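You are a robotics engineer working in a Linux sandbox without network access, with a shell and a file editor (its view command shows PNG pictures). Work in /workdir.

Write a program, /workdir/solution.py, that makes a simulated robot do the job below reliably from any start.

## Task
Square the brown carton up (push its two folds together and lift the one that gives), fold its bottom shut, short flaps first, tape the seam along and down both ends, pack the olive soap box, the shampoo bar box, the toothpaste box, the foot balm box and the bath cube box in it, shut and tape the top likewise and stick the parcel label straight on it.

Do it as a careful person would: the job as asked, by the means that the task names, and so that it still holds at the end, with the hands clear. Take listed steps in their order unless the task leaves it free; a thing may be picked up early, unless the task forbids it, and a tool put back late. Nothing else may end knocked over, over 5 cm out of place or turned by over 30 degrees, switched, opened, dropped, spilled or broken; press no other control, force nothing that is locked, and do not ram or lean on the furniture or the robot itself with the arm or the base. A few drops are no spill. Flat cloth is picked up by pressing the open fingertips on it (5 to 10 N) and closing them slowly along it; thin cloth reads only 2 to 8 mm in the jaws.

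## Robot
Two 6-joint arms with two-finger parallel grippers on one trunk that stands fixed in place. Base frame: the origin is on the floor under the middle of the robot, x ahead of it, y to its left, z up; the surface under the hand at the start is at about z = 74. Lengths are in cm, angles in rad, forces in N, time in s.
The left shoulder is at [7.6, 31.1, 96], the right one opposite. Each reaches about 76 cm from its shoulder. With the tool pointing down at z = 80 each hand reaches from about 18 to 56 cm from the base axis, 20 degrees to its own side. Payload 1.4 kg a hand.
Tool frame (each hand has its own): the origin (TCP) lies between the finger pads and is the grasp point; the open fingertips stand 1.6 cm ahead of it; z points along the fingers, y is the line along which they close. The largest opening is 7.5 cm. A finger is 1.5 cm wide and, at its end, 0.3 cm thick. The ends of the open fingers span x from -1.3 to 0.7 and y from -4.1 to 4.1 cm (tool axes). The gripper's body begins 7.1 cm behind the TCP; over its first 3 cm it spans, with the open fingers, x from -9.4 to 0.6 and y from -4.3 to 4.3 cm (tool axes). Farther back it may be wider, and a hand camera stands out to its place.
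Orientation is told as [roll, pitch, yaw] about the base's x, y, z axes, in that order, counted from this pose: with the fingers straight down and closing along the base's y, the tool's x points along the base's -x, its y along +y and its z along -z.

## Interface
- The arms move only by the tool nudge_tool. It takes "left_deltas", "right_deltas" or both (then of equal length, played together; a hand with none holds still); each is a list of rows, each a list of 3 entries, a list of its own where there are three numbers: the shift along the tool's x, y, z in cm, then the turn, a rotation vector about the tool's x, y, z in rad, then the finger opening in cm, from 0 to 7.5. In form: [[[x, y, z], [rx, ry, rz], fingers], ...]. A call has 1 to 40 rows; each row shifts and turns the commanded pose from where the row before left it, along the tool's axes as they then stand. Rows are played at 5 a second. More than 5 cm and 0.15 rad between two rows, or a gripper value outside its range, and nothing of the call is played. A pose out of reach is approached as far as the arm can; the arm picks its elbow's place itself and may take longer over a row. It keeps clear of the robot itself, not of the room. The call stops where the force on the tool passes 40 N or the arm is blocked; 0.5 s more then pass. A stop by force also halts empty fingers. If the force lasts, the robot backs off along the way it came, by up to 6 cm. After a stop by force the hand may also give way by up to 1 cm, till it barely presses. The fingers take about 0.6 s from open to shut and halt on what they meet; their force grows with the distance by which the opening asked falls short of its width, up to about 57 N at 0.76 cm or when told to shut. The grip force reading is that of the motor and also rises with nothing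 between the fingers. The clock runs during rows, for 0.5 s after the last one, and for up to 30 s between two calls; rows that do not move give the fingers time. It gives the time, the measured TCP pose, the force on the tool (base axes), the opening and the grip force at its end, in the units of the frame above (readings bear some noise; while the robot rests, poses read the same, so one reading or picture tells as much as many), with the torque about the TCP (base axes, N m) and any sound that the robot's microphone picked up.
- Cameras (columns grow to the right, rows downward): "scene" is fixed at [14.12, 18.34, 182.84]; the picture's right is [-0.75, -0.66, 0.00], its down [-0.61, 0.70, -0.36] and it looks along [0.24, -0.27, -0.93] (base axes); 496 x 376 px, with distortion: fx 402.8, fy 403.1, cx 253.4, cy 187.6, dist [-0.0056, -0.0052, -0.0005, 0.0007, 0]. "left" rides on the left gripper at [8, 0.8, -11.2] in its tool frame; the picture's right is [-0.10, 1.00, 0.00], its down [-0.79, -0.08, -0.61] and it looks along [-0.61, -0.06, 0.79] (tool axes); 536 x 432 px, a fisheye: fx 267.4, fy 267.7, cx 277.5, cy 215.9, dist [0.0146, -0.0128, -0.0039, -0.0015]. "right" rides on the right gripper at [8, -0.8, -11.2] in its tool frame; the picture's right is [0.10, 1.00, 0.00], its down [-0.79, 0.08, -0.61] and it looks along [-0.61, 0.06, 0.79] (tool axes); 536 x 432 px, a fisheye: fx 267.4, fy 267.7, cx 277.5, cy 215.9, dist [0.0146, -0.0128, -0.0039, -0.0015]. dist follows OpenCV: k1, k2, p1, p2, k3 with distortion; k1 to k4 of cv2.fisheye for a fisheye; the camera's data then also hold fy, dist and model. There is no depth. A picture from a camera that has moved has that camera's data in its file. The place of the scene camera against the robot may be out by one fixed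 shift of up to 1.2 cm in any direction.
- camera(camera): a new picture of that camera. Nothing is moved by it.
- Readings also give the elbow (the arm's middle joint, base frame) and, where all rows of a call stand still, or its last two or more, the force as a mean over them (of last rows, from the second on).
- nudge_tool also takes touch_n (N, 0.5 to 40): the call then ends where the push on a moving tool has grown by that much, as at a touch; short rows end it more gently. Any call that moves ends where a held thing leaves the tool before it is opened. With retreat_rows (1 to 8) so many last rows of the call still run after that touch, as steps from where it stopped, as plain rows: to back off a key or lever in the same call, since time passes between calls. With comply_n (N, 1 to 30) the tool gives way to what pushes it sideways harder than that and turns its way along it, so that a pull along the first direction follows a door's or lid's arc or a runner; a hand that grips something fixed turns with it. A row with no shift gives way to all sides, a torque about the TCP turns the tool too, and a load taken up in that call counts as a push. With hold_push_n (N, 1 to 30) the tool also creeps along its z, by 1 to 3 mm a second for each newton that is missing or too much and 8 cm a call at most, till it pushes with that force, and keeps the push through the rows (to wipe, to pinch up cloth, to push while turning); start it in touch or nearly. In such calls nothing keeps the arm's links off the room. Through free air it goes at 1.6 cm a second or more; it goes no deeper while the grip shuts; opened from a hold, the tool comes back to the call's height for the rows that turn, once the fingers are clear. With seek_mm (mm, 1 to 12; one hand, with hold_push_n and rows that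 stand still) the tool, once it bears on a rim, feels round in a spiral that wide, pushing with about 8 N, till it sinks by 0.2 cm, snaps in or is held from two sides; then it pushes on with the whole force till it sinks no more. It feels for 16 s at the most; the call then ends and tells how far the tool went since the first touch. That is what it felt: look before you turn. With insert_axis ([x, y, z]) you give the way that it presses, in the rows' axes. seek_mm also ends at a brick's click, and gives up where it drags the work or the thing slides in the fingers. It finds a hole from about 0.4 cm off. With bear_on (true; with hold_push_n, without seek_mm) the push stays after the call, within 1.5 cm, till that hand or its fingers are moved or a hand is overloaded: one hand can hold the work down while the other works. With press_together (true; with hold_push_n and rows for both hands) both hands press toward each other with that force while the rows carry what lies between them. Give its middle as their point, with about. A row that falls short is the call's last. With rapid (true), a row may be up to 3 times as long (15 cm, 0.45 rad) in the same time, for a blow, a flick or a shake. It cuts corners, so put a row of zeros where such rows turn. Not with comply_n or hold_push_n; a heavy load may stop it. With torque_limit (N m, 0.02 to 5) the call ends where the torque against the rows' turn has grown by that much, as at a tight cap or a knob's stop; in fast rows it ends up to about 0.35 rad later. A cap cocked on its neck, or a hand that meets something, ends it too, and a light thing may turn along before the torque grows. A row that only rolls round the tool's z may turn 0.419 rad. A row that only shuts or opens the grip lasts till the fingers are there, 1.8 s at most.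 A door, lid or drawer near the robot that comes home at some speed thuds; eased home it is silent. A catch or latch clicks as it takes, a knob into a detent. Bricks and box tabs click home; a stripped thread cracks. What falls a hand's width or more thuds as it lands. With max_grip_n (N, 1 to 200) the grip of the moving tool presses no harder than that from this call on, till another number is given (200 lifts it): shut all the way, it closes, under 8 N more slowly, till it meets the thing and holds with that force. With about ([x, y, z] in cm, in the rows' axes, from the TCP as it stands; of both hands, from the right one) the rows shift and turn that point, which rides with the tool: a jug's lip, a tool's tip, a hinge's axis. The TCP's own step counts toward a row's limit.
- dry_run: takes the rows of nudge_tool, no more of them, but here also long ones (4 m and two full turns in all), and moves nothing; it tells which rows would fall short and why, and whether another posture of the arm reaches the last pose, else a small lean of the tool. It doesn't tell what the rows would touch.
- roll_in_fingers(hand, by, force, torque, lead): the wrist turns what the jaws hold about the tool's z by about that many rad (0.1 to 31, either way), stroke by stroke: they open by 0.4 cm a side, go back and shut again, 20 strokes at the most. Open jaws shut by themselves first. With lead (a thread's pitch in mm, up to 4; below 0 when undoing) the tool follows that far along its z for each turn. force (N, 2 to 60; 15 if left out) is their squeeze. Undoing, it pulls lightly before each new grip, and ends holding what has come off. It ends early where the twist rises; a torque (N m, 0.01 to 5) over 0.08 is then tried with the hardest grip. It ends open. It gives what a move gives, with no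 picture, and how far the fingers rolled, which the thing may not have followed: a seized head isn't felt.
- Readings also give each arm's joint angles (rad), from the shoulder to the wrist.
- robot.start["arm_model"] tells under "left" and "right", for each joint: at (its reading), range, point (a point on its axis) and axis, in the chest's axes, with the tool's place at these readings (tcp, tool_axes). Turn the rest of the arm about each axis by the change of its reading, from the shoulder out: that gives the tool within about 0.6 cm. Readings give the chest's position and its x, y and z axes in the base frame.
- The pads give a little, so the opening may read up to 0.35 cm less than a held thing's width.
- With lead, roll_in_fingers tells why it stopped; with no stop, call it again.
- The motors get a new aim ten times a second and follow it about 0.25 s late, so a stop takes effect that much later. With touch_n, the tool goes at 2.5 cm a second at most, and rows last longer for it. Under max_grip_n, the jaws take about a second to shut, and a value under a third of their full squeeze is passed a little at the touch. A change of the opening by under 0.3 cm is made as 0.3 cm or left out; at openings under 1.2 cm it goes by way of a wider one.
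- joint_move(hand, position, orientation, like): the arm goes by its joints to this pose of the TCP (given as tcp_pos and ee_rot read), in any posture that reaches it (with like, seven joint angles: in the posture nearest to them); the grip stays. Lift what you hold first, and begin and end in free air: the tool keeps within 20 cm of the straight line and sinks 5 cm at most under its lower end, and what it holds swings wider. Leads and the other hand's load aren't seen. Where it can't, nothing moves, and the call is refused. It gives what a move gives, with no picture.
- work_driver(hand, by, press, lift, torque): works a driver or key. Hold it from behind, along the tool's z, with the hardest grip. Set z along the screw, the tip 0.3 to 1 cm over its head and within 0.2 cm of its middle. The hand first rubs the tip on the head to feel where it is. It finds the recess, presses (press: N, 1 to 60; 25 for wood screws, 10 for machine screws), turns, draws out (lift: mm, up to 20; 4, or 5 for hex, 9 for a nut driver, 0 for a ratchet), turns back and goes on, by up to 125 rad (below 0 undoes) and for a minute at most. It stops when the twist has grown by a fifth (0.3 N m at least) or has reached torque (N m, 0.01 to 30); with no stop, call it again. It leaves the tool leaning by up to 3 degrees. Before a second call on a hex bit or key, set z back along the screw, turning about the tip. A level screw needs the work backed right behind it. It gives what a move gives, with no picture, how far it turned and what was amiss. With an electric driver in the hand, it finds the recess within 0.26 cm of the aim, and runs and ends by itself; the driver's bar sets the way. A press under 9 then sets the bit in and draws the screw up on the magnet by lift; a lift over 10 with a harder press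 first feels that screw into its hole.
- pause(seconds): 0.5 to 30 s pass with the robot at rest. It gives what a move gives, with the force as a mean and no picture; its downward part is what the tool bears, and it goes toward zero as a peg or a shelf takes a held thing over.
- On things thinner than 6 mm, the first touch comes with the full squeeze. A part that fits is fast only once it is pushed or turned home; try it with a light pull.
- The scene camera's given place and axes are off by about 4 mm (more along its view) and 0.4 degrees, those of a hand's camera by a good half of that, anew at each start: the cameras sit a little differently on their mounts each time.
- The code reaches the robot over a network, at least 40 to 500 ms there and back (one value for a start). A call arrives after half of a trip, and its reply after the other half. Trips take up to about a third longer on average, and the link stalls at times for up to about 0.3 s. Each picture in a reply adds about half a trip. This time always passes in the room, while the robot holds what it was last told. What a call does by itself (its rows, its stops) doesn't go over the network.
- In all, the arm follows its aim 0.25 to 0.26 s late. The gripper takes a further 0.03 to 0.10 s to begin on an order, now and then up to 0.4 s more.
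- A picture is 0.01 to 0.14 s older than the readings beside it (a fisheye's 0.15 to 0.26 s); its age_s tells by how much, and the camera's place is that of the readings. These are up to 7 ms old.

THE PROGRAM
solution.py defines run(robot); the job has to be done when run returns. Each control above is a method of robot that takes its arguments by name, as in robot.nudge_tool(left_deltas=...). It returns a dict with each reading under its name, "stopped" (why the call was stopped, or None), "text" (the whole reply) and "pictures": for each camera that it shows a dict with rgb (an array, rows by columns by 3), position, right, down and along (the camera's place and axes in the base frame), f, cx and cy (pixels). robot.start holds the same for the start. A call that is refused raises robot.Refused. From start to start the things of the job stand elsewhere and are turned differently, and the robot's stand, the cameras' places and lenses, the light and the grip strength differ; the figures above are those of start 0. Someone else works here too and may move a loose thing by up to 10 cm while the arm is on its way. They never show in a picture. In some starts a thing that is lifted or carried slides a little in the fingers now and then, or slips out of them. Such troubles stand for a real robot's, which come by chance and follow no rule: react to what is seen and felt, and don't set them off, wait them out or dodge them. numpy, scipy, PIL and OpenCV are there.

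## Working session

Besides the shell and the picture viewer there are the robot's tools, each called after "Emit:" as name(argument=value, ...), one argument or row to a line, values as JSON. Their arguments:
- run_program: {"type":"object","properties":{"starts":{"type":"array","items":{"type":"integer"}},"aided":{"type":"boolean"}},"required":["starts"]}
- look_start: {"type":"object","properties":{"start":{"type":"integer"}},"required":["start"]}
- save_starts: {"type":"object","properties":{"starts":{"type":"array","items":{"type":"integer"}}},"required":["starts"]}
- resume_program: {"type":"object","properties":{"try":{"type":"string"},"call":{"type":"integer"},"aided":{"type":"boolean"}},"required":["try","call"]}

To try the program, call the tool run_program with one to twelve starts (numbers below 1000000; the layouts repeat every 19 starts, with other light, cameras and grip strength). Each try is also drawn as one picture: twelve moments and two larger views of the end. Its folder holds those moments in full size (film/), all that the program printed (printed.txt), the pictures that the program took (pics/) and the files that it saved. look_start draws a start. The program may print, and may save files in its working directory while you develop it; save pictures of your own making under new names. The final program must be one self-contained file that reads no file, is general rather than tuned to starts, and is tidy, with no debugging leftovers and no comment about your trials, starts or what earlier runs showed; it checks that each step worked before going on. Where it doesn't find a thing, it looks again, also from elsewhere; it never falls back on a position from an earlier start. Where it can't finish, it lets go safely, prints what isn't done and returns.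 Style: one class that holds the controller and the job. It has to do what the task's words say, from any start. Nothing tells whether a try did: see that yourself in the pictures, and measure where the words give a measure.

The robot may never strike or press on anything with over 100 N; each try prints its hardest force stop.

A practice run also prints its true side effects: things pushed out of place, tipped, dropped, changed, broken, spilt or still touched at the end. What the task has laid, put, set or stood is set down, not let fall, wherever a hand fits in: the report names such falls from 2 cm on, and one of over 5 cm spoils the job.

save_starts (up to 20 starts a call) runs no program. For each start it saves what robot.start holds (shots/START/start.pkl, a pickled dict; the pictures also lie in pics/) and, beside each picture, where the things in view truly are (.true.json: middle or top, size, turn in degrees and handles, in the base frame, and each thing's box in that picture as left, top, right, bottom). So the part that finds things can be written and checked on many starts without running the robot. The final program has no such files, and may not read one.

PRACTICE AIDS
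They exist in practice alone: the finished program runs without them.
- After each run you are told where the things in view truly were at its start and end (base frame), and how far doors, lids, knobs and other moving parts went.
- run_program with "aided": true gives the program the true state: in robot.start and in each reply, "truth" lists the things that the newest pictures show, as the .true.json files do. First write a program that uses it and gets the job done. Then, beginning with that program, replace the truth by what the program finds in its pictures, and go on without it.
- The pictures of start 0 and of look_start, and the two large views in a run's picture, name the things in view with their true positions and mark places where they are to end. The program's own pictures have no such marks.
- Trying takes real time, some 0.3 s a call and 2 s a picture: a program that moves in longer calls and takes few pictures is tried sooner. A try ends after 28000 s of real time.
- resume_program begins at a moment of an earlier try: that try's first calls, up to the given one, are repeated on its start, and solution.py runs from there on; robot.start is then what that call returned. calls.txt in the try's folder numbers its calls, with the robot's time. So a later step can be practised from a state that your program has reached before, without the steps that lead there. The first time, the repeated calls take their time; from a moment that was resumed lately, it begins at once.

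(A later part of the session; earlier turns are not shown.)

```bash
cd /workdir && cat src/c_motion.py
```

```text
class CartonPacker:
    """The controller of the two arms, and the job."""

    def __init__(self, robot):
        self.robot = robot
        self.last = robot.start
        self.random = np.random.default_rng(1)
        self.held, self.carrying = dict.fromkeys(SIDE), dict.fromkeys(SIDE)
        self.arms = dict(AS_READ)
        self.aim, self.sent = {hand: Aim(gap=self.opening(hand)) for hand in SIDE}, {}
        for hand in SIDE:
            self.take_up(hand)
        self.blocks = {"robot": [Block(np.array([0.0, 0.0, 80.0]), np.eye(3), np.array([16.0, 40.0, 10.0])),
                                 Block(np.array([-7.0, 0.0, 140.0]), np.eye(3), np.array([5.0, 5.0, 50.0]))]}
        self.carton = self.table = self.spots = self.gun_home = None
        self.poses, self.sizes, self.parked, self.packed = {}, dict(BOXES), dict.fromkeys(SIDE, PARKED), []
        self.tries, self.creased, self.roller_offset, self.roller_trim = 0, False, 0.0, 0.0

    # ---------------------------------------------------------------- moving the arms

    def read_joints(self, hand):
        R = Rotation.from_euler("xyz", self.last[hand + "_ee_rot"]).as_matrix() @ TOOL_DOWN
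        return inverse_kinematics(AS_READ[hand], np.array(self.last[hand + "_tcp_pos"], float), R)[0]

    def pose(self, hand):
        """The tool's pose, as far as it is known."""
        return chain(self.arms[hand], self.read_joints(hand))[2:]

    def point(self, hand, at=TIP):
        p, R = self.pose(hand)
        return p + R @ at

    def opening(self, hand):
        return float(self.last[hand + "_finger_gap"])

    def take_up(self, hand, reset=True):
        """Goes on from where the hand stands; `reset`: as the robot's own commanded pose does."""
        self.aim[hand] = Aim(*self.pose(hand), self.aim[hand].gap, np.zeros(3), TIP)
        if reset:
            self.sent[hand] = self.command(hand, self.aim[hand])

    def command(self, hand, aim):
        """The pose to ask for, so that the soft joints give the aim under its push and the held weight."""
        arm, load, torque = self.arms[hand], self.held[hand], np.zeros(6)
        q = inverse_kinematics(arm, aim.p, aim.R)[0]
        if aim.push is not None and np.any(aim.push):
            torque += joint_torques(arm, q, aim.p + aim.R @ (TIP if aim.at is None else aim.at), aim.push)
        if load:
            torque += joint_torques(arm, q, aim.p + aim.R @ load.centre, load.weight * UP)
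        if torque.any():
            torque *= min(1.0, MOST_LEAD / max(np.linalg.norm(chain(arm, q + torque / STIFFNESS)[2] - aim.p), 1.0))
        return chain(AS_READ[hand], q + torque / STIFFNESS)[2:]

    def felt(self, hand, at=TIP):
        """The force that the tool puts on things at its point `at`, from how far the joints have given."""
        arm, load, q, (p, R) = self.arms[hand], self.held[hand], self.read_joints(hand), self.pose(hand)
        torque = (inverse_kinematics(AS_READ[hand], *self.sent[hand])[0] - q) * STIFFNESS
        if load:
            torque -= joint_torques(arm, q, p + R @ load.centre, load.weight * UP)
        trust = 1 / np.array([50.0, 50.0, 50.0, 8.0, 8.0, 8.0])
        levers = joint_torques(arm, q, p + R @ at, np.eye(3))
        return np.linalg.lstsq(levers * trust[:, None], torque * trust, rcond=None)[0]

    def completed(self, hand, path):
        """The path from the present aim on, with what each aim leaves open filled in."""
        full = [self.aim[hand]]
        for aim in [path] if isinstance(path, Aim) else path:
            before = full[-1]
            full.append(Aim(before.p if aim.p is None else np.asarray(aim.p, float),
                            before.R if aim.R is None else aim.R,
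                            before.gap if aim.gap is None else aim.gap,
                            np.zeros(3) if aim.push is None else np.asarray(aim.push, float),
                            before.at if aim.at is None else aim.at))
        return full

    @staticmethod
    def between(a, b, t):
        R = blended(a.R, b.R, t)
        point = (1 - t) * (a.p + a.R @ b.at) + t * (b.p + b.R @ b.at)
        return Aim(point - R @ b.at, R, b.gap, (1 - t) * a.push + t * b.push, b.at)

    def move(self, left=None, right=None, step=3.0, turn=0.11, rest=0, **options):
        """Takes one hand or both through their aims, leg by leg together."""
        paths = {hand: self.completed(hand, path) for hand, path in (("left", left), ("right", right))
                 if path is not None}
        legs = max(len(path) for path in paths.values()) - 1
        counts = np.ones(legs, int)
        for hand, path in paths.items():
            path += [path[-1]] * (legs + 1 - len(path))
            poses = [self.sent[hand]] + [self.command(hand, aim) for aim in path[1:]]
            for k, (a, b) in enumerate(zip(poses, poses[1:])):
                size = max(np.linalg.norm(b[0] - a[0]) / step, np.linalg.norm(rotvec(a[1].T @ b[1])) / turn)
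                counts[k] = max(counts[k], int(np.ceil(size - 1e-6)))
        rows = {}
        for hand, path in paths.items():
            aims = [self.between(a, b, (k + 1) / n) for a, b, n in zip(path, path[1:], counts) for k in range(n)]
            rows[hand] = [(aim, self.command(hand, aim)) for aim in aims + [aims[-1]] * rest]
            if min(self.reach(hand, *zip(*(pose for _, pose in rows[hand]))), self.solved(hand, aims)[1].min()) < -0.005:
                raise Trouble(f"the {hand} arm does not reach far enough")
        for first in range(0, int(counts.sum()) + rest, 40):
            if self.play({hand: r[first:first + 40] for hand, r in rows.items()}, options):
                return False
        return True

    def play(self, rows, options):
        """One call of the robot. Tells whether it ended early."""
        deltas = {}
        for hand, steps in rows.items():
            p, R = self.sent[hand]
            deltas[hand + "_deltas"] = []
            for aim, (next_p, next_R) in steps:
                shift, twist = R.T @ (next_p - p), rotvec(R.T @ next_R)
                shift *= min(1.0, 4.95 / max(np.linalg.norm(shift), 1e-9))
                twist *= min(1.0, 0.149 / max(np.linalg.norm(twist), 1e-9))
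                deltas[hand + "_deltas"].append([shift.tolist(), twist.tolist(), min(float(aim.gap), 7.5)])
                p, R = p + R @ shift, R @ Rotation.from_rotvec(twist).as_matrix()
            self.aim[hand], self.sent[hand] = steps[-1][0], (p, R)
        self.last = self.robot.nudge_tool(**deltas, **options)
        short, stop = re.search(r".*out of reach.*", self.last["text"]), self.last["stopped"] or ""
        lost = [(hand, self.carrying[hand][0]) for hand in SIDE if self.carrying[hand] and f"({hand} hand): the held" in stop]
        for hand, _ in lost:
            self.held[hand] = self.carrying[hand] = None
        for hand in SIDE if stop else rows if short else ():
            self.take_up(hand)
        if lost or short:
            raise Trouble(f"the {lost[0][1]} has slipped out of the fingers" if lost else "a move fell short: " + short.group())
        return bool(stop)

    def wait(self, seconds):
        self.last = self.robot.pause(seconds=seconds)

    def fingers(self, hand, gap, rest=3, **options):
        self.move(**{hand: self.aim[hand]._replace(gap=gap)}, rest=rest, **options)

    def come_down(self, hand):
        """Makes up for the height that the joints' friction has left a hand short of its aim."""
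        high = self.pose(hand)[0][2] - self.aim[hand].p[2]
        if high > 0.6:
            with contextlib.suppress(Trouble):
                self.move(**{hand: self.shifted(hand, -min(high, 1.5) * UP)})
            print("      came down", F([high, self.pose(hand)[0][2] - self.aim[hand].p[2] - min(high, 1.5)], 2))  #dbg

    def shifted(self, hand, by, gap=None):
        """The present aim, shifted and without its push."""
        return Aim(self.aim[hand].p + by, self.aim[hand].R, gap)

    # ---------------------------------------------------------------- keeping clear of things

    def tool_balls(self, hand, gap=None):
        load = self.held[hand]
        if load:
            return np.vstack([hand_balls(self.opening(hand)), load.balls])
        return hand_balls(self.aim[hand].gap if gap is None else gap)

    @contextlib.contextmanager
    def unloaded(self, hand):
        """For planning how to set down what a hand holds."""
        load, self.held[hand] = self.held[hand], None
        try:
            yield
        finally:
            self.held[hand] = load

    def solved(self, hand, aims):
        """The joint angles for these aims, and how far they are from any limit."""
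        return inverse_kinematics(self.arms[hand], np.array([aim.p for aim in aims]), np.array([aim.R for aim in aims]))

    @staticmethod
    def reach(hand, places, axes):
        """How far from any limit these commands keep."""
        return inverse_kinematics(AS_READ[hand], np.array(places), np.array(axes))[1].min()

    def joints(self, hand):
        return self.solved(hand, [self.aim[hand]])[0][0]

    def arms_apart(self, hand, q, other_q, gap=None, other_gap=None):
        mine, my_radii = arm_balls(self.arms[hand], q, self.tool_balls(hand, gap))
        its, its_radii = arm_balls(self.arms[OTHER[hand]], other_q, self.tool_balls(OTHER[hand], other_gap))
        squares = (dot(mine, mine)[..., :, None] + dot(its, its)[..., None, :]
                   - 2 * mine @ np.swapaxes(its, -1, -2))
        return (np.sqrt(np.maximum(squares, 0)) - my_radii[:, None] - its_radii).min((-1, -2)) - 1.5

    def clearance(self, hand, q, gap=None, ignore=()):
        """The least distance of the arm at these joint angles from the table, the things and the robot."""
        centres, radii = arm_balls(self.arms[hand], q, self.tool_balls(hand, gap))
        distance = np.full(centres.shape[:-1], 99.0) if "table" in ignore else centres[..., 2] - TABLE
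        for name, blocks in self.blocks.items():
            if name not in ignore:
                for block in blocks:
                    distance = np.minimum(distance, block_distance(block, centres))
        least = (distance - radii).min(-1)
        own = np.linalg.norm(centres[..., 13:, None, :] - centres[..., None, :8, :], axis=-1)
        least = np.minimum(least, (own - radii[13:, None] - radii[:8]).min((-1, -2)) + 1.0)
        if "arm" not in ignore:
            least = np.minimum(least, self.arms_apart(hand, q, self.joints(OTHER[hand]), gap))
        return least

    def rate(self, hand, aims, ignore=(), gap=None):
        """How well the arm reaches all these aims (rad), and how clear it keeps there (cm)."""
        q, margins = self.solved(hand, aims)
        reach = margins.min()
        if len(q) > 1 and np.abs(np.diff(q[:, 3:], axis=0)).max() > 2.0:
            reach = -1.0
        if reach < 0.02:
            return reach, -99.0
        if any(aim.push is not None for aim in aims):
            reach = min(reach, self.reach(hand, *zip(*(self.command(hand, aim) for aim in aims))))
        return reach, self.clearance(hand, q, aims[0].gap if gap is None else gap, ignore).min()

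    def ranked(self, hand, plan, options, ignore=(), need=0.3, enough=2.5, count=1):
        """The options whose aims, as `plan` gives them, cost least, are well reached and keep clear."""
        found = []
        for cost, option in options:
            if len(found) == count and -cost <= found[-1][0]:
                break
            aims = plan(hand, *option)
            reach, clear = self.rate(hand, aims, ignore)
            if reach > 0.03 and clear >= need:
                found.append((-cost - 4 * max(0.25 - reach, 0) - 0.5 * max(enough - clear, 0), option, aims))
                found = sorted(found, key=lambda f: -f[0])[:count]
        return found

    def choose(self, hands, plan, options, what, **rules):
        """The best hand and option."""
        found = [(score, hand, option) for hand in hands
                 for score, option, _ in self.ranked(hand, plan, options, **rules)]
        if not found:
            raise NoWay(f"there is no way to {what}")
        print("   choose", what, re.sub(r"np.float64.([-0-9]+(.[0-9]{1,2})?)[0-9]*.", r"\1", str(found)))  #dbg
        return max(found, key=lambda f: f[0])[1:]

    def choose_pair(self, plan, options, what, ignore=(), count=12, **rules):
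        """An option for each hand, such that the arms keep apart while they go through them together."""
        options = options if isinstance(options, dict) else dict.fromkeys(SIDE, options)
        found = {hand: [(score, option, self.solved(hand, aims)[0], aims[0].gap) for score, option, aims in
                        self.ranked(hand, plan, options[hand], (*ignore, "arm"), count=count, **rules)] for hand in SIDE}
        best, best_score = None, -np.inf
        for left, right in itertools.product(found["left"], found["right"]):
            if left[0] + right[0] > best_score:
                apart = self.arms_apart("left", left[2], right[2], left[3], right[3]).min()
                score = left[0] + right[0] - 0.5 * max(2.0 - apart, 0)
                if apart > 0 and score > best_score:
                    best, best_score = {"left": left[1], "right": right[1]}, score
        if not best:
            raise NoWay(f"there is no way to {what}")
        print("   pair", what, round(best_score, 2), best, [F(self.rate(h, plan(h, *best[h]), (*ignore, "arm")), 2) for h in SIDE])  #dbg
        return best

    def route(self, hand, goal, gap, ignore):
        """Joint angles of a free way from where the arm is to the goal."""
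        start = self.joints(hand)
        at_ends = self.clearance(hand, np.array([start, goal]), gap, ignore)

        def line(a, b):
            return np.linspace(a, b, int(np.abs(b - a).max() / 0.04) + 2)

        def spare(q):
            off = np.abs(q[:, None] - np.array([start, goal])).max(-1)
            return self.clearance(hand, q, gap, ignore) - np.minimum(3.0, (at_ends - 0.3 + 4 * off).min(-1))

        def free(a, b):
            return spare(line(a, b)).min() >= 0

        straight = line(start, goal)
        arch = np.abs(np.sin(np.linspace(0, np.pi, len(straight))))[:, None] ** 0.6 * [0, -1, 0, 0, 0, 0]
        ways = [way for way in (straight + rise * min(len(straight) / 15, 1) * arch for rise in (0, 0.14, 0.3))
                if spare(way).min() >= 0 and way[:, 1].min() > LIMITS[1, 0]]
        if ways:
            return max(ways, key=lambda way: np.minimum(spare(way), 4.0).mean())
        usual = np.array([[-1.6, -0.9, 0.3, -9, 0.3, -9], [1.3, 1.2, 2.4, 9, 2.8, 9], start, goal])
        low = np.maximum(LIMITS[:, 0] + 0.05, usual.min(0))
        high = np.minimum(LIMITS[:, 1] - 0.05, usual.max(0) + 0.15)
        trees = [[(start, None)], [(goal, None)]]
        for k in range(1500):
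            tree, facing = trees[k % 2], trees[1 - k % 2]
            target = self.random.uniform(low, high)
            if k % 4 < 2:
                near = tree[self.random.integers(len(tree))][0]
                target = np.clip(near + self.random.normal([0, -0.25, -0.1, 0.1, 0, 0], 0.25), low, high)
            parent = min(tree, key=lambda node: np.linalg.norm(node[0] - target))
            q = parent[0] + (target - parent[0]) * min(1.0, 0.7 / np.linalg.norm(target - parent[0]))
            if not free(parent[0], q):
                continue
            tree.append((q, parent))
            across = min(facing, key=lambda node: np.linalg.norm(node[0] - q))
            if free(q, across[0]):
                halves = []
                for node in (tree[-1], across)[::1 if k % 2 == 0 else -1]:
                    halves.append([])
                    while node:
                        halves[-1].append(node[0])
                        node = node[1]
                way = np.vstack([line(a, b)[:-1] for a, b in itertools.pairwise(halves[0][::-1] + halves[1])] + [goal])
                for _ in range(30):
                    a, b = sorted(self.random.integers(len(way), size=2))
                    if b > a + 2 and free(way[a], way[b]):
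                        way = np.vstack([way[:a], line(way[a], way[b]), way[b + 1:]])
                return way
        raise Trouble(f"the {hand} arm finds no free way")

    def paced(self, hand, way, count=None):
        """So many joint angles along a way that the tool goes evenly, a row each."""
        p, R = chain(self.arms[hand], way)[2:]
        turns = np.linalg.norm(rotvec(np.swapaxes(R[:-1], 1, 2) @ R[1:]), axis=1)
        sizes = np.maximum.reduce([np.linalg.norm(np.diff(p, axis=0), axis=1) / 3.8, turns / 0.125,
                                   np.abs(np.diff(way, axis=0)).max(1) / 0.2])
        gone = np.concatenate([[0], np.cumsum(sizes + 1e-6)])
        marks = np.linspace(0, gone[-1], (count or int(gone[-1]) + 1) + 1)[1:]
        return np.column_stack([np.interp(marks, gone, angles) for angles in way.T])

    def travel(self, left=None, right=None, ignore=(), rest=0):
        """Takes one hand or both through free air to their aims."""
        aims = {hand: self.completed(hand, aim)[-1] for hand, aim in (("left", left), ("right", right))
                if aim is not None}
        goals = {}
        for hand, aim in aims.items():
            goals[hand], margin = inverse_kinematics(self.arms[hand], aim.p, aim.R)
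            if margin < 0:
                raise Trouble(f"the {hand} arm does not reach far enough")
        gaps = {hand: max(aim.gap, self.aim[hand].gap) for hand, aim in aims.items()}
        both = len(aims) == 2
        ways = {hand: self.route(hand, goals[hand], gaps[hand], tuple(ignore) + ("arm",) * both) for hand in aims}
        count = max(len(self.paced(hand, way)) for hand, way in ways.items())
        ways = {hand: self.paced(hand, way, count) for hand, way in ways.items()}
        if both:
            apart = self.arms_apart("left", ways["left"], ways["right"])
            if apart.min() < min(3.0, apart[0] - 0.3, apart[-1] - 0.3):
                order = sorted(aims, key=lambda h: -self.arms_apart(h, goals[h], self.joints(OTHER[h])))
                for hand in order:
                    self.travel(**{hand: aims[hand]}, ignore=ignore, rest=rest)
                return
        paths = {hand: [Aim(p, R, aims[hand].gap, None, np.zeros(3)) for p, R in zip(*chain(self.arms[hand], way)[2:])]
                 for hand, way in ways.items()}
        if not self.move(**paths, step=4.9, turn=0.148, rest=rest):
            raise Trouble("an arm met something on its way")

    def is_parked(self, hand):
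        return np.abs(self.joints(hand) - self.parked[hand]).max() < 0.1

    def park(self, *hands):
        away = [hand for hand in hands or SIDE if not self.is_parked(hand)]
        if away:
            self.travel(**{hand: Aim(*chain(self.arms[hand], self.parked[hand])[2:]) for hand in away})
        for hand in away:
            if np.linalg.norm(self.pose(hand)[0] - self.aim[hand].p) > 2.5:
                self.wait(1)
                print("!! RESYNC", hand, F(self.pose(hand)[0] - self.aim[hand].p))  #dbg
                self.take_up(hand)
```

```bash
cd /workdir && cat src/e_job.py
```

```text
    # ---------------------------------------------------------------- squaring and turning the carton

    @staticmethod
    def site(name):
        return np.array(SITES[name][:2]), SITES[name][2]

    def is_at(self, name, cm=2.5, degrees=7):
        place, yaw = self.site(name)
        return (np.linalg.norm(self.carton.centre[:2] - place) < cm
                and abs(wrapped(bearing(self.carton.R[:, 0]) - yaw, 180)) < degrees)

    def note(self, tube):
        """Takes the carton to be there and in that shape."""
        self.carton, parts = tube, panels(tube)
        spread = (corners(parts) - tube.centre) @ tube.R
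        low, high = spread.min(0), spread.max(0)
        self.blocks.update({"carton": [Block(tube.centre + tube.R @ (low + high) / 2, tube.R, (high - low) / 2)],
                            "walls": parts[:8], "short flaps": parts[8::2], "long flaps": parts[9::2]})

    def square_up(self):
        """Pushes the two folds together, lifts the right one and bends the walls up."""
        flat = self.carton
        u = flat.R[:, 0]
        v = np.cross(UP, u)
        fold = {hand: np.array([*(flat.centre - 19.5 * side * u)[:2], TABLE]) for hand, side in SIDE.items()}

        def prop(out, z=0.0, push=None, lean=30):
            return fingertip(fold["left"] - out * u + z * UP, leaning(u, lean, -v), 0.0, push)

        def lifter(out, z, push=None, lean=18):
            return fingertip(fold["right"] + out * u + z * UP, leaning(-u, lean, -v), 0.0, push)

        def arc(angle, press, drive=3.0, radius=16.1):
            spoke = turned(v, -angle) @ u
            return lifter(radius * spoke @ u - 16.1, 0.3 + radius * spoke[2], drive * np.cross(spoke, v) - press * spoke)

        def bend(*steps):
            aims = [arc(*step) for step in steps]
            self.move(left=[prop(0, 0, max(-aim.push @ u, 2) * u - 1.5 * UP, np.interp(step[0], [55, 85], [30, 39]))
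                            for step, aim in zip(steps, aims)], right=aims, step=1.5)

        def span():
            return np.linalg.norm(self.point("left") - self.point("right"))

        if min(self.rate("left", [prop(2.3)], ("table", *CARTON))[1], self.rate("right", [lifter(2.3, 0)], ("table", *CARTON))[1]) < 0:
            raise NoWay("there is no room for the hands at the carton's folds")
        self.approach(left=prop(2.5, 4), right=lifter(2.5, 4))
        for height, lean, force in ((0.72 - 0.1 * self.tries, 18, 24), (0.3, -12, 27), (0.85, 18, 27), (0.55, 18, 30), (0.0, -12, 30)):
            self.move(left=[prop(2.3, 0.5), prop(2.3, 0, -2 * UP)],
                      right=[lifter(2.3, 0.5, None, lean), lifter(2.3, 0, -2 * UP, lean)], step=1.5)
            self.dbg_tips("floor", fold, u)  #dbg
            z = min(self.point("right")[2] - TABLE, 0.6) + height
            asked = z + 0.5
            for _ in range(3 if height else 0):
                self.move(right=lifter(2.3, asked, None, lean))
                error = self.point("right")[2] - TABLE - z
                if abs(error) < 0.08:
                    break
                asked -= error
            self.move(left=[prop(0, 0, -1.5 * UP), prop(0, 0, 6 * u - 1.5 * UP)],
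                      right=[lifter(0, z, None, lean), lifter(0, z, -6 * u, lean)], step=0.8)
            apart = span()
            self.dbg_tips("met", fold, u)  #dbg
            if apart < 37.8:
                raise Trouble("a fingertip has missed the carton's fold")
            for hand in SIDE:
                fold[hand] += (self.point(hand) - fold[hand]) @ u * u
            self.move(left=[prop(0, 0, f * u - 1.5 * UP) for f in (12, force)],
                      right=[lifter(-0.2, z + h, -f * unit(39 * u + h * UP), lean) for f, h in ((12, 2), (force, 3.5))],
                      step=1.5, rest=2)
            self.dbg_tips("pop", fold, u)  #dbg
            bend((25, 16, 1.5), (40, 10, 2.5))
            print("   span", F([apart, span()]))  #dbg
            if span() < apart - 5:
                raise Trouble("a fingertip has slipped off the carton's fold")
            if span() < apart - 1.2:
                break
            self.move(left=[prop(0, 0, 8 * u), prop(0, 0, 4 * u), prop(2, 1)],
                      right=[lifter(-0.3, 4, -8 * u), lifter(0, 0.6, -4 * u), lifter(2, 1.5)], step=1.5)
        else:
            raise Trouble("the carton does not open")
        bend((55, 8), (70, 8), (82, 8), (94, 8))
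        self.wait(5)
        self.dbg("up")  #dbg
        bend((80, 4, 1.5), (65, 2, 0.5), (50, 0, 0), (40, 0, 0, 17.5))
        self.move(left=[prop(2, 0.5), prop(2.5, 4)], right=self.shifted("right", 4 * u + 3 * UP))
        centre = (fold["left"] + fold["right"]) / 2 + WIDE * (np.cos(np.radians(44)) - 1) * u
        self.note(on_table(flat._replace(centre=centre, shear=44.0)))

    def stand_up(self, place, yaw):
        """Takes the lying carton by the upper flap that is next to be shut, and stands it with that flap on top."""
        start, sag, ways = self.carton, 7.0, {}
        upper = 1 if start.R[2, 1] > 0 else 3
        axis = start.R[:, 2]
        hinge = np.cross(axis, UP)
        pivot = np.array([*start.centre[:2], TABLE]) + ((corners(panels(start)) - start.centre) @ axis).min() * axis

        def carried(tilt, t=0.0, lift=0.0, swing=0.0, goal=place):
            raised = pivot + turned(hinge, tilt) @ (start.centre - pivot)
            R = turned(UP, t * swing) @ turned(hinge, tilt + (90 - tilt) * t) @ start.R
            return on_table(start._replace(centre=(1 - t) * raised + t * np.array([*goal, 0.0]), R=R), lift)

        def way(bend, swing, goal):
            stages = [(carried(share * (bend - sag)), share * sag) for share in (0, 0, 0.33, 0.67, 1)]
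            stages += [(carried(bend - sag, t, lift, swing, goal), bent) for t, lift, bent in
                       ((0, 2.5, sag), *((t, 3.2, sag) for t in (0.2, 0.4, 0.6, 0.8)), (1, 2.2, sag), (1, 0, 2))]
            return [(side_of(tube, upper)[0], flap_of(tube, upper, -bent).R) for tube, bent in stages]

        def body_clears(along, sweep, bend, side):
            flap = flap_of(start, upper)
            R = flap.R @ turned(AHEAD, sweep) @ frame(-UP, [0, side, 0])
            return all(body_gap(Aim(flap.centre + flap.R @ [0, along, 1.4], turned(hinge, angle) @ R, 3.0), panels(start)[8:]) > 0.2
                       for angle in (0, bend))

        def plan(hand, grip, swing, goal):
            along, sweep, bend, side = grip
            if (bend, swing, goal) not in ways:
                ways[bend, swing, goal] = way(bend, swing, goal)
            stages = ways[bend, swing, goal]
            gaps = [7.5, *(0.8 + 4.3 * np.sin(np.radians(share * bend)) for share in (1, 0.9, 0.55, 0.2)), *[0.0] * 7]
            aims = [Aim(crease + R @ [0, along, 5.3 + 0.1 * min(k, 4)],
                        stages[max(k, 4)][1] @ turned(AHEAD, sweep) @ frame(-UP, [0, side, 0]), gap)
                    for k, ((crease, R), gap) in enumerate(zip(stages, gaps))]
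            return [aims[0]._replace(p=aims[0].p - 6 * aims[0].R[:, 2]), *aims, Aim(aims[-1].p + 4.5 * UP, aims[-1].R, 4.0)]

        swing = wrapped(yaw - bearing(start.R[:, 0]), 180)
        middle = (start.centre - side_of(start, upper)[0]) @ flap_of(start, upper).R[:, 1]
        goals = [(np.hypot(x, y) / 20, tuple(np.add(place, (x, y)))) for x, y in ((0, 0), (-3, 3), (-3, -3))
                 if not x or self.table_margin([np.add(place, (x, y))]) > 10]
        grips = [(cost, grip) for cost, grip in
                 choices(graded((-7, -3.5, 0, 3.5, 7), middle, 8), graded(range(-60, 61, 15), 0, 120),
                         graded((10, 20, 30, 40, 50), 10, 20), graded((1, -1))) if body_clears(*grip)]
        options = choices(grips, graded((swing, swing / 2, swing - np.copysign(180, swing)), swing, 100), goals)
        hand, option = self.choose(SIDE, plan, options, "stand the carton up", ignore=CARTON)
        aims = plan(hand, *option)
        self.approach(**{hand: aims[0]})
        self.move(**{hand: aims[1]}, step=2.0)
        self.move(**{hand: aims[2]}, rest=1, max_grip_n=200)
        self.move(**{hand: aims[3:6]}, step=1.5)
        self.fingers(hand, 0.0, max_grip_n=40)
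        self.dbg("gripped", hand)  #dbg
        if self.opening(hand) < 0.12:
            if start.shut and self.tries:
                self.note(start._replace(centre=start.centre + FLAP * axis, R=turned(start.R[:, 0], 180) @ start.R))
            raise Trouble("the carton's flap is not in the fingers")
        self.carrying[hand] = "carton", None
        self.move(**{hand: aims[6:-2]}, step=2.5, turn=0.09)
        self.dbg("turned", hand)  #dbg
        self.carrying[hand] = None
        self.move(**{hand: aims[-2]}, step=0.8)
        self.dbg("down", hand)  #dbg
        self.fingers(hand, 4.0)
        self.move(**{hand: aims[-1]}, step=2.0)
        self.note(carried(0, 1, 0, *option[-2:]))

    def ends(self, tube, first=0):
        """Which of two facing sides of the carton each hand is to work on."""
        leftmost = max((first, first + 2), key=lambda k: side_of(tube, k)[0][1])
        return {"left": leftmost, "right": (leftmost + 2) % 4}

    def lead_by_flaps(self, short, *legs, alone=False):
        """Takes the standing carton through stages by two facing flaps, or by one alone, and rests between the legs."""
        start, stages = self.carton, [tube for leg in legs for tube in leg]
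        sides = self.ends(stages[len(stages) // 2 - 1], 0 if short else 1)

        def grasp(grip, tube, gap, back=0.0):
            k, side, sweep, offset, bend = grip
            crease, (out, along, up) = side_of(tube, k)[0], flap_of(tube, k, -bend).R.T
            R = turned(along, 1.4 * back * (bend > 0)) @ turned(out, sweep) @ frame(-up, side * along)
            return Aim(crease + offset * along + 5.8 * up - bend * 0.1 * (gap > 0) * out + back * UP, R, gap)

        def plan(_, *grip):
            return [grasp(grip, start, 4.5, 4.8), grasp(grip, start, 4.5), *(grasp(grip, tube, 0.0) for tube in stages),
                    grasp(grip, stages[-1], 3.2), grasp(grip, stages[-1], 3.2, 4.8)]

        def grips(*ks):
            holds = choices(graded(ks), graded((1, -1)), graded(range(-70, 71, 10), 0, 60),
                            graded((0,) if short else (-7, -3.5, 0, 3.5, 7), 0, 30))
            holds = [(cost, hold) for cost, hold in holds if body_gap(grasp((*hold, 0), start, 4.5), panels(start)) > -0.4]
            return [(cost, (*hold, bend)) for cost, (hold, bend) in choices(holds, graded(range(0, 21, 5), 0, 20))]

        what = "take the carton by its flaps"
        if alone:
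            chosen = dict([self.choose(SIDE, plan, grips(*sides.values()), what, ignore=CARTON)])
        else:
            chosen = self.choose_pair(plan, {hand: grips(sides[hand]) for hand in SIDE}, what, CARTON)
        aims = {hand: iter(plan(hand, *grip)) for hand, grip in chosen.items()}

        def following(count):
            return {hand: list(itertools.islice(aims[hand], count)) for hand in aims}

        self.approach(**following(1))
        self.move(**following(1), step=2.0)
        self.move(**{hand: self.aim[hand]._replace(gap=0.0) for hand in aims}, rest=4, max_grip_n=45)
        self.dbg("gripped", *aims)  #dbg
        if min(self.opening(hand) for hand in aims) < 0.12:
            raise Trouble("the carton's flaps are not in the fingers")
        for leg in legs:
            if not self.move(**following(len(leg)), step=2.0, turn=0.08):
                raise Trouble("the carton does not follow the hands")
            self.dbg("led", *aims)  #dbg
            if leg is not legs[-1]:
                self.wait(10)
        self.move(**following(1), rest=2)
        self.move(**following(1), step=2.0)
        self.note(stages[-1])

    def on_the_way(self, place, yaw, t, shear):
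        """The standing carton, so far on its way to a place."""
        start = self.carton
        return start._replace(centre=(1 - t) * start.centre + t * np.array([*place, start.centre[2]]), shear=shear,
                              R=turned(UP, t * wrapped(yaw - bearing(start.R[:, 0]), 180)) @ start.R)

    def shear_square(self, place, yaw):
        """Bends the standing carton past square, so that it stays square, and sets it there."""
        shear = self.carton.shear
        most = 138 if shear < 90 else 65
        past = [self.on_the_way(place, yaw - 0.35 * (angle - 90), 1, angle) for angle in np.linspace(90, most, 3)]
        try:
            self.lead_by_flaps(True, [self.on_the_way(place, yaw, 0.5, (shear + 90) / 2), *past], past[1::-1])
        except NoWay:
            self.swing_round(place, yaw)

    def swing_round(self, place, yaw):
        """Takes the standing carton to a place, or halfway where the arms reach no farther; if need be with one hand."""
        for alone, share in itertools.product((False, True), (1.0, 0.5)):
            with contextlib.suppress(NoWay):
                stages = [self.on_the_way(place, yaw, share * t, self.carton.shear) for t in (0.25, 0.5, 0.75, 1)]
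                return self.lead_by_flaps(False, stages, alone=alone)
        raise NoWay("there is no way to take the carton by its flaps")

    def tip_over(self):
        """Lays the standing carton on its side: the left hand pushes, the right one stops its foot and lets it down."""
        _, d, n = self.seam()
        start = self.carton
        shift = next((far for far in range(4, 11) if self.table_margin([(start.centre + (far - 21) * n)[:2]]) > 5.5), 11)
        half, height = WIDE + CARD, 2 * HINGE[1] + FLAP + CARD / 2
        foot = np.array([*start.centre[:2], TABLE]) + (shift - half) * n

        def tipped(angle):
            turn = turned(d, -angle)
            return start._replace(centre=foot + turn @ (start.centre + shift * n - foot), R=turn @ start.R)

        def stop(hand, spin, lean, sweep):
            R = tilted(spin, lean, sweep, n)
            return [fingertip(foot + along * n + z * UP, R, 0.0)
                    for along, z in ((-shift - 3.5, 4.0), (-shift - 2, 1.6), (-0.3, 1.6), (-4, 3.0))]

        def tip(hand, option, angle, off=0.0):
            spot = ((2 * half + 0.3 + off) * n + (height - 2.0) * UP if hand == "left" else
                    (2 * half - 4.5) * n + (height + 1.8 + off) * UP)
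            return fingertip(foot + turned(d, -angle) @ spot, tilted(*option, -SIDE[hand] * n), 0.0)

        def plan(hand, *option):
            return [tip(hand, option, angle, 1.5) for angle in
                    ((0, 20, 35, 50, 50, 50) if hand == "left" else (20, 20, 35, 50, 70, 90))]

        options = choices(graded(range(0, 360, 30)), graded(range(20, 71, 10), 50, 80), graded(range(-45, 46, 15), 0, 90))
        self.blocks["walls"] = [panels(tipped(17))[k] for k in range(12)]
        stopping = stop("right", *self.choose(["right"], lambda *o: stop(*o)[2:], options, "stop the carton's foot",
                                              ignore=("carton", "short flaps", "long flaps"), need=-0.5, enough=0.5)[1])
        self.note(start)
        chosen = self.choose_pair(plan, options, "tip the carton", CARTON, count=20)

        def both(*angles):
            return {hand: [tip(hand, chosen[hand], angle) for angle in angles] for hand in SIDE}

        self.approach(left=tip("left", chosen["left"], 0, 3.0), right=stopping[0])
        self.move(right=stopping[1:3], step=1.2)
        self.dbg("slid", "right")  #dbg
        self.move(left=both(0, 7, 14, 19)["left"], step=1.0)
        self.dbg("tilted", *SIDE)  #dbg
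        self.note(tipped(19))
        self.move(right=stopping[3], step=2.0)
        self.travel(right=tip("right", chosen["right"], 19, 2.0), ignore=("carton",))
        self.move(**both(*range(22, 51, 7)), step=1.2)
        self.dbg("over", *SIDE)  #dbg
        self.move(right=both(58, 66, 74, 82, 90)["right"], step=1.2)
        self.dbg("down", *SIDE)  #dbg
        self.note(on_table(tipped(90)))
        self.move(left=self.shifted("left", 4 * UP + 2 * n), right=self.shifted("right", 3 * UP - 1.5 * n))
```

```bash
cd /workdir && cat src/h_clear.py src/y_job.py
```

```text
    # ---------------------------------------------------------------- making room

    def room(self, points, ignore=()):
        """The least distance of these points from the things."""
        return min(block_distance(block, points).min() for name, blocks in self.blocks.items()
                   if name not in (*ignore, "robot") for block in blocks)

    def table_margin(self, points):
        return min(cv2.pointPolygonTest(self.table, (float(x), float(y)), True) for x, y in points)

    def push_round(self, name):
        """Turns a box that lies crosswise at the end of the arms' reach till it points at a shoulder: one of its ends
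        is pushed away, or drawn nearer with the fingers hooked over it."""
        box, pose = self.blocks[name][0], self.poses[name]

        def away(hand):
            return unit((box.centre - SHOULDERS[hand]) * [1, 1, 0])

        def swing(hand, quarter, angle):
            """The box's pivot, the spot to push, the way to push it, and the turn that comes of it."""
            end = turned(UP, 90 * quarter) @ box.R[:, 0]
            turn = angle * np.sign(np.cross(end, away(hand))[2])
            way, length = np.sign(turn) * np.cross(UP, end), box.half[quarter % 2]
            return box.centre - 0.8 * length * end, 1.5 * length * end - box.half[1 - quarter % 2] * way, way, turn

        def cost(hand, *option):
            pivot, _, _, turn = swing(hand, *option)
            self.set_pose(name, [*(pivot + turned(UP, turn) @ (box.centre - pivot))[:2], pose[2] + turn])
            cramped = max(-self.room(outline(self.blocks[name]), (name,)), 0)
            grips = self.box_grips(name, hand, loosely=True) if cramped < 1.7 else []
            self.set_pose(name, pose)
            return 0.5 * (hand == "right") + (option[1] < 0) + abs(turn) / 100 + 2 * cramped - grips[0][0] if grips else np.inf

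        def plan(hand, option, *posture):
            pivot, spot, way, turn = swing(hand, *option)
            R = tilted(*posture, away(hand))
            steps = (((0, 3.5, 4), (0, 2.2, 0.2), (0, 0.1, 0.2), (0.5, 0.1, 0.2), (1, 0.1, 0.2), (1, 2, 0.5), (1, 3, 4))
                     if option[1] > 0 else ((0, 0, 4), (0, 1.4, 2), (0, 1.4, 0.2), (0.5, 1.6, 0), (1, 1.6, 0), (1, 2, 2), (1, 2, 4)))
            return [fingertip(pivot + turned(UP, share * turn) @ (spot - off * way) + z * UP, R, 0.0) for share, off, z in steps]

        pushing = choices(graded((90, 180, 270)), graded(range(40, 71, 10), 50, 60), graded((-15, 0, 15), 0, 50))
        hooking = choices(graded((180,)), graded(range(35, 56, 5), 35, 30), graded((0,)))
        found = []
        for hand in SIDE:
            swings = itertools.product((0, 1, 2, 3) if box.half[0] < 3 else (0, 2), (-50, -35, 20, 35, 50, 65))
            options = [(price + more, (option, *posture)) for option in swings if (price := cost(hand, *option)) < np.inf
                       for more, posture in (pushing if option[1] > 0 else hooking)]
            found += [(score, hand, aims) for score, _, aims in self.ranked(hand, plan, sorted(options), (name,), enough=1.0)]
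        if not found:
            raise NoWay(f"there is no way to reach the {name}")
        _, hand, aims = max(found, key=lambda f: f[0])
        self.park(OTHER[hand])
        self.travel(**{hand: aims[0]})
        self.move(**{hand: aims[1:]}, step=1.2)
        self.locate(name)

    def topple(self, name):
        """Pushes over a box that has come to stand on edge."""
        nearer = min(SIDE, key=lambda hand: np.linalg.norm(self.blocks[name][0].centre - SHOULDERS[hand]))
        if self.look_at(nearer, self.blocks[name][0].centre, 26):
            self.confirm(name, nearer)
        box = self.blocks[name][0]
        if self.sizes[name] == BOXES[name]:
            return

        def cost(side):
            fallen = box._replace(centre=box.centre + side * (box.half[2] + 2.5) * box.R[:, 1], half=box.half[[0, 2, 2]])
            points = outline([fallen], 3.0)
            return max(2 - self.room(points, (name,)), 0) + max(3 - self.table_margin(points[:, :2]), 0)

        def plan(_, side, *posture):
            way = side * box.R[:, 1]
            spot = box.centre + (box.half[2] - 0.9) * UP - box.half[1] * way
            return [fingertip(spot + ahead * way + z * UP, tilted(*posture, way), 0.0)
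                    for ahead, z in ((-2.5, 4), (-2.5, 0), (5.5, 0), (3.5, 4))]

        options = choices([(cost(side), side) for side in (1, -1)], graded(range(0, 360, 45)),
                          graded(range(0, 61, 15), 30, 40), graded(range(-50, 51, 25), 0, 80))
        hand, option = self.choose(SIDE, plan, options, "lay the " + name + " flat", ignore=(name,))
        aims = plan(hand, *option)
        self.park(OTHER[hand])
        self.travel(**{hand: aims[0]})
        self.move(**{hand: aims[1:]}, step=1.2)
        self.locate(name)

    def fetch(self, name):
        """Brings a box to the left of the site, if need be by way of the right hand."""
        for _ in range(4):
            with contextlib.suppress(NoWay):
                return self.put_aside("left", name)
            self.park("left")
            if np.linalg.norm(self.poses[name][:2] - SHOULDERS["left"][:2]) > 52:
                with contextlib.suppress(NoWay):
                    self.put_aside("right", name)
                    self.park("right")
                    continue
            elif self.box_grips(name, "left"):
                break
            self.push_round(name)
        self.put_aside("left", name)

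    def site_edge(self):
        """How far to the left the room for the work on the carton goes."""
        return max(17.0, self.flat_place(("gun", *BOXES))[1] + 25) if self.carton.shear < 10 else 17.0

    def clear_site(self, wait=False):
        """Moves the boxes that are in the carton's way, and those that are far off."""
        def far(name):
            return np.linalg.norm(self.poses[name][:2] - SHOULDERS["left"][:2])

        edge = self.site_edge()
        for name in sorted(set(BOXES) - set(self.packed), key=far):
            if self.sizes[name] != BOXES[name]:
                self.topple(name)
            if corners(self.blocks[name])[:, 1].min() < edge or far(name) > 58:
                try:
                    self.fetch(name)
                except NoWay:
                    if not wait:
                        raise

    @staticmethod
    def flat_sweep(pose):
        """The room that the flat carton and the hands at its folds take up."""
        return moved([level_block(0, 0, 78, (39, 26, 8)), level_block(0, 3, 78, (54, 12, 8))], *pose)

    def flat_cost(self, pose, ignore=()):
        """How ill a pose suits the flat carton for being squared up."""
        place, yaw = self.site("flat")
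        off = (pose - [*place, yaw + 2.5 * (pose[0] - place[0])]) / [4.0, 6.0, 5.0]
        return off @ off + max(2.0 - self.room(outline(self.flat_sweep(pose)), (*CARTON, *ignore)), 0) ** 2

    def flat_place(self, ignore=()):
        place, yaw = self.site("flat")
        return min((np.array([*place + [x, y], yaw + 2.5 * x]) for x in (-3.5, -2, 0, 2) for y in range(-4, 11, 2)),
                   key=lambda pose: self.flat_cost(pose, ignore))

    def place_flat(self):
        """Brings the flat carton to where both hands reach its folds."""
        best = self.flat_place(BOXES)
        for _ in range(3):
            self.locate("flat")
            if self.flat_cost(self.poses["flat"], BOXES) < self.flat_cost(best, BOXES) + 1.2:
                return
            self.slide_flat(best[:2], best[2])
        self.locate("flat")

    def slide_flat(self, place, yaw):
        """Presses on the flat carton with both hands and slides it to a place, round what is in the way."""
        start = self.carton
        shift, swing = np.array([*(place - start.centre[:2]), 0.0]), wrapped(yaw - bearing(start.R[:, 0]))

        def slid(x, y, turn):
            return start._replace(centre=start.centre + shift * [x, y, 0], R=turned(UP, turn * swing) @ start.R)

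        def way(via):
            return [slid(*shares) for shares in (*np.linspace(0, via, 4)[1:], *np.linspace(via, 1, 4)[1:])]

        def worth(via):
            rooms = [min(self.room(outline(panels(tube)), CARTON), 3.0) for tube in way(via)]
            return sum(rooms) - np.abs(np.array(via) - 0.5).sum()

        stages = way(max(itertools.product((0.5, 0.0, 1.0), repeat=3), key=worth))

        def plan(hand, along, *posture):
            def pressing(tube, z, push):
                spot = np.array([*(tube.centre - SIDE[hand] * along * tube.R[:, 0])[:2], TABLE + 3 * CARD + z])
                R = tube.R @ start.R.T @ tilted(*posture, heading(-40 * SIDE[hand]))
                return fingertip(spot, R, 2.0, -push * UP)

            aims = [pressing(tube, 0, 7) for tube in (start, *stages)]
            pulls = [b._replace(push=b.push + 2.2 * unit(b.p + b.R @ TIP - a.p - a.R @ TIP + 1e-6))
                     for a, b in itertools.pairwise(aims)]
            return [pressing(start, 4, 0), aims[0], *pulls, aims[-1], pressing(stages[-1], 0, 0), pressing(stages[-1], 4, 0)]

        options = choices(graded((8, 12, 16), 12, 30), graded((0, 180)), graded(range(0, 51, 10), 0, 60), graded((0,)))
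        chosen = self.choose_pair(plan, options, "slide the flat carton", CARTON, need=0.0, enough=0.0)
        aims = {hand: plan(hand, *chosen[hand]) for hand in SIDE}
        self.approach(**{hand: aims[hand][0] for hand in SIDE})
        self.move(**{hand: aims[hand][1] for hand in SIDE}, step=1.5)
        self.dbg("pressed", *SIDE)  #dbg
        self.move(**{hand: aims[hand][2:-3] for hand in SIDE}, step=1.5, rest=2)
        self.dbg("slid", *SIDE)  #dbg
        self.move(**{hand: aims[hand][-3:] for hand in SIDE}, step=1.5)
        self.set_pose("flat", [*place, yaw])

    # ---------------------------------------------------------------- the job

    def withdraw(self):
        """Sets down what the hands carry, lets go of all else and takes the hands away."""
        def back_off(hand, *shifts):
            for by in shifts:
                with contextlib.suppress(Trouble):
                    return self.move(**{hand: self.shifted(hand, by)}, step=1.5)

        for hand in SIDE:
            if self.carrying[hand] and self.carrying[hand][0] == "carton":
                self.carrying[hand] = None
                back_off(hand, -3.0 * UP)
            if self.carrying[hand] and self.carrying[hand][0] != "label" and self.opening(hand) < 1.2:
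                self.held[hand] = self.carrying[hand] = None
        for hand in sorted(SIDE, key=lambda hand: not self.carrying[hand]):
            self.take_up(hand, reset=False)
            if self.carrying[hand]:
                back_off(hand, 10 * UP, 6 * UP, 3 * UP)
            elif not self.is_parked(hand):
                self.fingers(hand, min(self.opening(hand) + 2.5, 7.5) if self.opening(hand) > 0.1 else 0.0)
                back_off(hand, 2 * UP - 4 * self.aim[hand].R[:, 2], 5 * UP, 4 * UP + 3 * AHEAD)
        self.park(*(hand for hand in SIDE if not self.carrying[hand]))
        for hand in SIDE:
            if self.carrying[hand] and self.carrying[hand][0] == "gun":
                self.lay_gun(self.poses["gun"])
            elif self.carrying[hand] and self.carrying[hand][0] in BOXES:
                self.park(hand)
                view = self.look("scene")
                for name in set(BOXES) - {*self.packed, self.carrying[hand][0]}:
                    self.find(name, view)
                self.put_aside(hand, self.carrying[hand][0])
        self.park()

    def look_over(self):
        """Finds the carton and the loose things anew."""
        if self.table is None:
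            return
        if self.carton.shear < 10:
            self.locate("flat")
            view = self.look("scene")
        else:
            standing = self.carton.R[2, 2] > 0.5 and (max(self.carton.flaps) > 0 or self.packed)
            view = self.see_carton(*part_shut(self.carton) if standing else tumbled(self.carton))
        for name in ("gun", *BOXES):
            if name not in self.packed and not (name in self.blocks and self.refine(name, view, self.poses[name])):
                self.locate(name, view)

    def make_room(self):
        """Takes the gun and the boxes out of the carton's way."""
        self.ready_gun()
        self.clear_site(wait=True)
        self.place_flat()
        self.clear_site()

    def open_carton(self):
        """Squares the carton up and stands it on the site with its bottom flaps on top."""
        for _ in range(8):
            tube, (place, yaw) = self.carton, self.site("fold")
            if tube.R[2, 2] > 0.5:
                if abs(tube.shear - 90) < 4:
                    return
                self.shear_square(place, yaw)
            elif tube.shear > 22:
                self.stand_up(place, yaw + 12)
            else:
                if self.tries:
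                    self.make_room()
                self.place_flat()
                self.square_up()
            self.see_carton(tube)
        raise Trouble("the carton does not stay square")

    def bring_to(self, name):
        for _ in range(4):
            if self.is_at(name):
                return
            tube = self.carton
            self.swing_round(*self.site(name))
            self.see_carton(tube)

    def fold_shut(self):
        """Folds the flaps at the upper end, the short ones first."""
        self.let_flaps_up()
        if max(self.carton.flaps[1::2]) < 20:
            self.bring_to("fold")
            most = min(152 + 4 * self.tries, 160)
            self.shut_short_flaps(left=most, right=108 if self.carton.shut else most)
            self.see_carton()
            self.bring_to("tape")
        self.shut_long_flaps()
        self.see_carton(*part_shut(self.carton))
        self.creased = True

    def tape_shut(self):
        """Tapes the seam at the upper end."""
        if not self.creased:
            if min(self.carton.flaps) > 80 and self.taped():
                return
            self.fold_shut()
        self.locate("gun")
        self.ready_gun()
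        self.take_gun()
        self.tape()
        self.park("left")
        self.lay_gun(self.poses["gun"])
        if not self.taped():
            self.let_flaps_up()
            raise Trouble("the tape does not lie along the seam and down both ends")

    def turn_over(self):
        """Stands the carton on its taped bottom."""
        if not self.carton.shut:
            self.note(self.carton._replace(R=self.carton.R * [1, -1, -1], shear=90.0, shut=True, flaps=(0, 0, 0, 0)))
        for _ in range(5):
            if self.carton.R[2, 2] > 0.5:
                return
            if self.carton.R[2, 2] < -0.5:
                self.tip_over()
            else:
                self.stand_up(*self.site("pack"))
            self.see_carton(*tumbled(self.carton))
        raise Trouble("the carton does not come to stand on its bottom")

    def pack_box(self, name):
        """Packs a box, and sees that it lies in the carton."""
        self.clear_site()
        self.bring_to("pack")
        before, mishap = self.contents(), None
        try:
            try:
                self.pack(name)
            except NoWay:
                self.fetch(name)
                self.pack(name)
        except Trouble as trouble:
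            mishap = trouble
            self.withdraw()
        changed = ndimage.binary_opening(np.linalg.norm(self.contents() - before, axis=-1) > 0.2, iterations=2)
        print("   changed", changed.sum() / 4)  #dbg
        self.park()
        if changed.sum() < 30 and (mishap or self.find(name, self.look("scene"))):
            raise mishap or Trouble(f"the {name} is not in the carton")
        self.packed.append(name)
        self.dbg_packed()  #dbg

    def stick_label(self):
        """Sticks the label on, and sees that it lies straight."""
        if self.carrying["right"] or not self.label_shows():
            if not self.carrying["right"]:
                self.take_label()
            self.lay_label()
            if not self.label_shows():
                raise Trouble("the label is not on the carton")
        self.press_label()
        self.see_carton()
        if not self.label_shows():
            raise Trouble("the label does not stay on the carton")
        askew = abs(wrapped(self.poses["label"][2] - bearing(self.carton.R[:, 0]), 180))
        if askew > 8:
            print(f"The label has stuck {askew:.0f} degrees askew.")

    def attempt(self, step):
        """Does a step. After a trouble it lets go, looks again and takes the step up anew. Tells whether it is done."""
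        for self.tries in range(5):
            try:
                if self.tries:
                    self.withdraw()
                    self.look_over()
                step()
                return True
            except (Trouble, self.robot.Refused) as trouble:
                self.dbg_trouble(trouble)  #dbg
                print(f"Trouble: {trouble}.")
        return False

    def steps(self):
        return [("find the things", self.survey), ("make room", self.make_room),
                ("square the carton up", self.open_carton), ("fold the bottom shut", self.fold_shut),
                ("tape the bottom", self.tape_shut), ("turn the carton over", self.turn_over),
                *((f"pack the {name}", functools.partial(self.pack_box, name)) for name in PLACES),
                ("fold the top shut", self.fold_shut), ("tape the top", self.tape_shut),
                ("put the tape gun back", self.return_gun), ("stick the label on", self.stick_label)]

    def run(self):
        """Does the steps in their order; where one cannot be done, it leaves things safe and says what is left."""
        steps = self.steps()
        for k, (_, step) in enumerate(steps):
            if not self.attempt(step):
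                self.attempt(self.withdraw)
                if self.gun_home is not None and step != self.return_gun:
                    self.attempt(self.return_gun)
                print("Not done: " + "; ".join(what for what, _ in steps[k:]) + ".")
                return
        print("The carton is packed, taped and labelled.")
```

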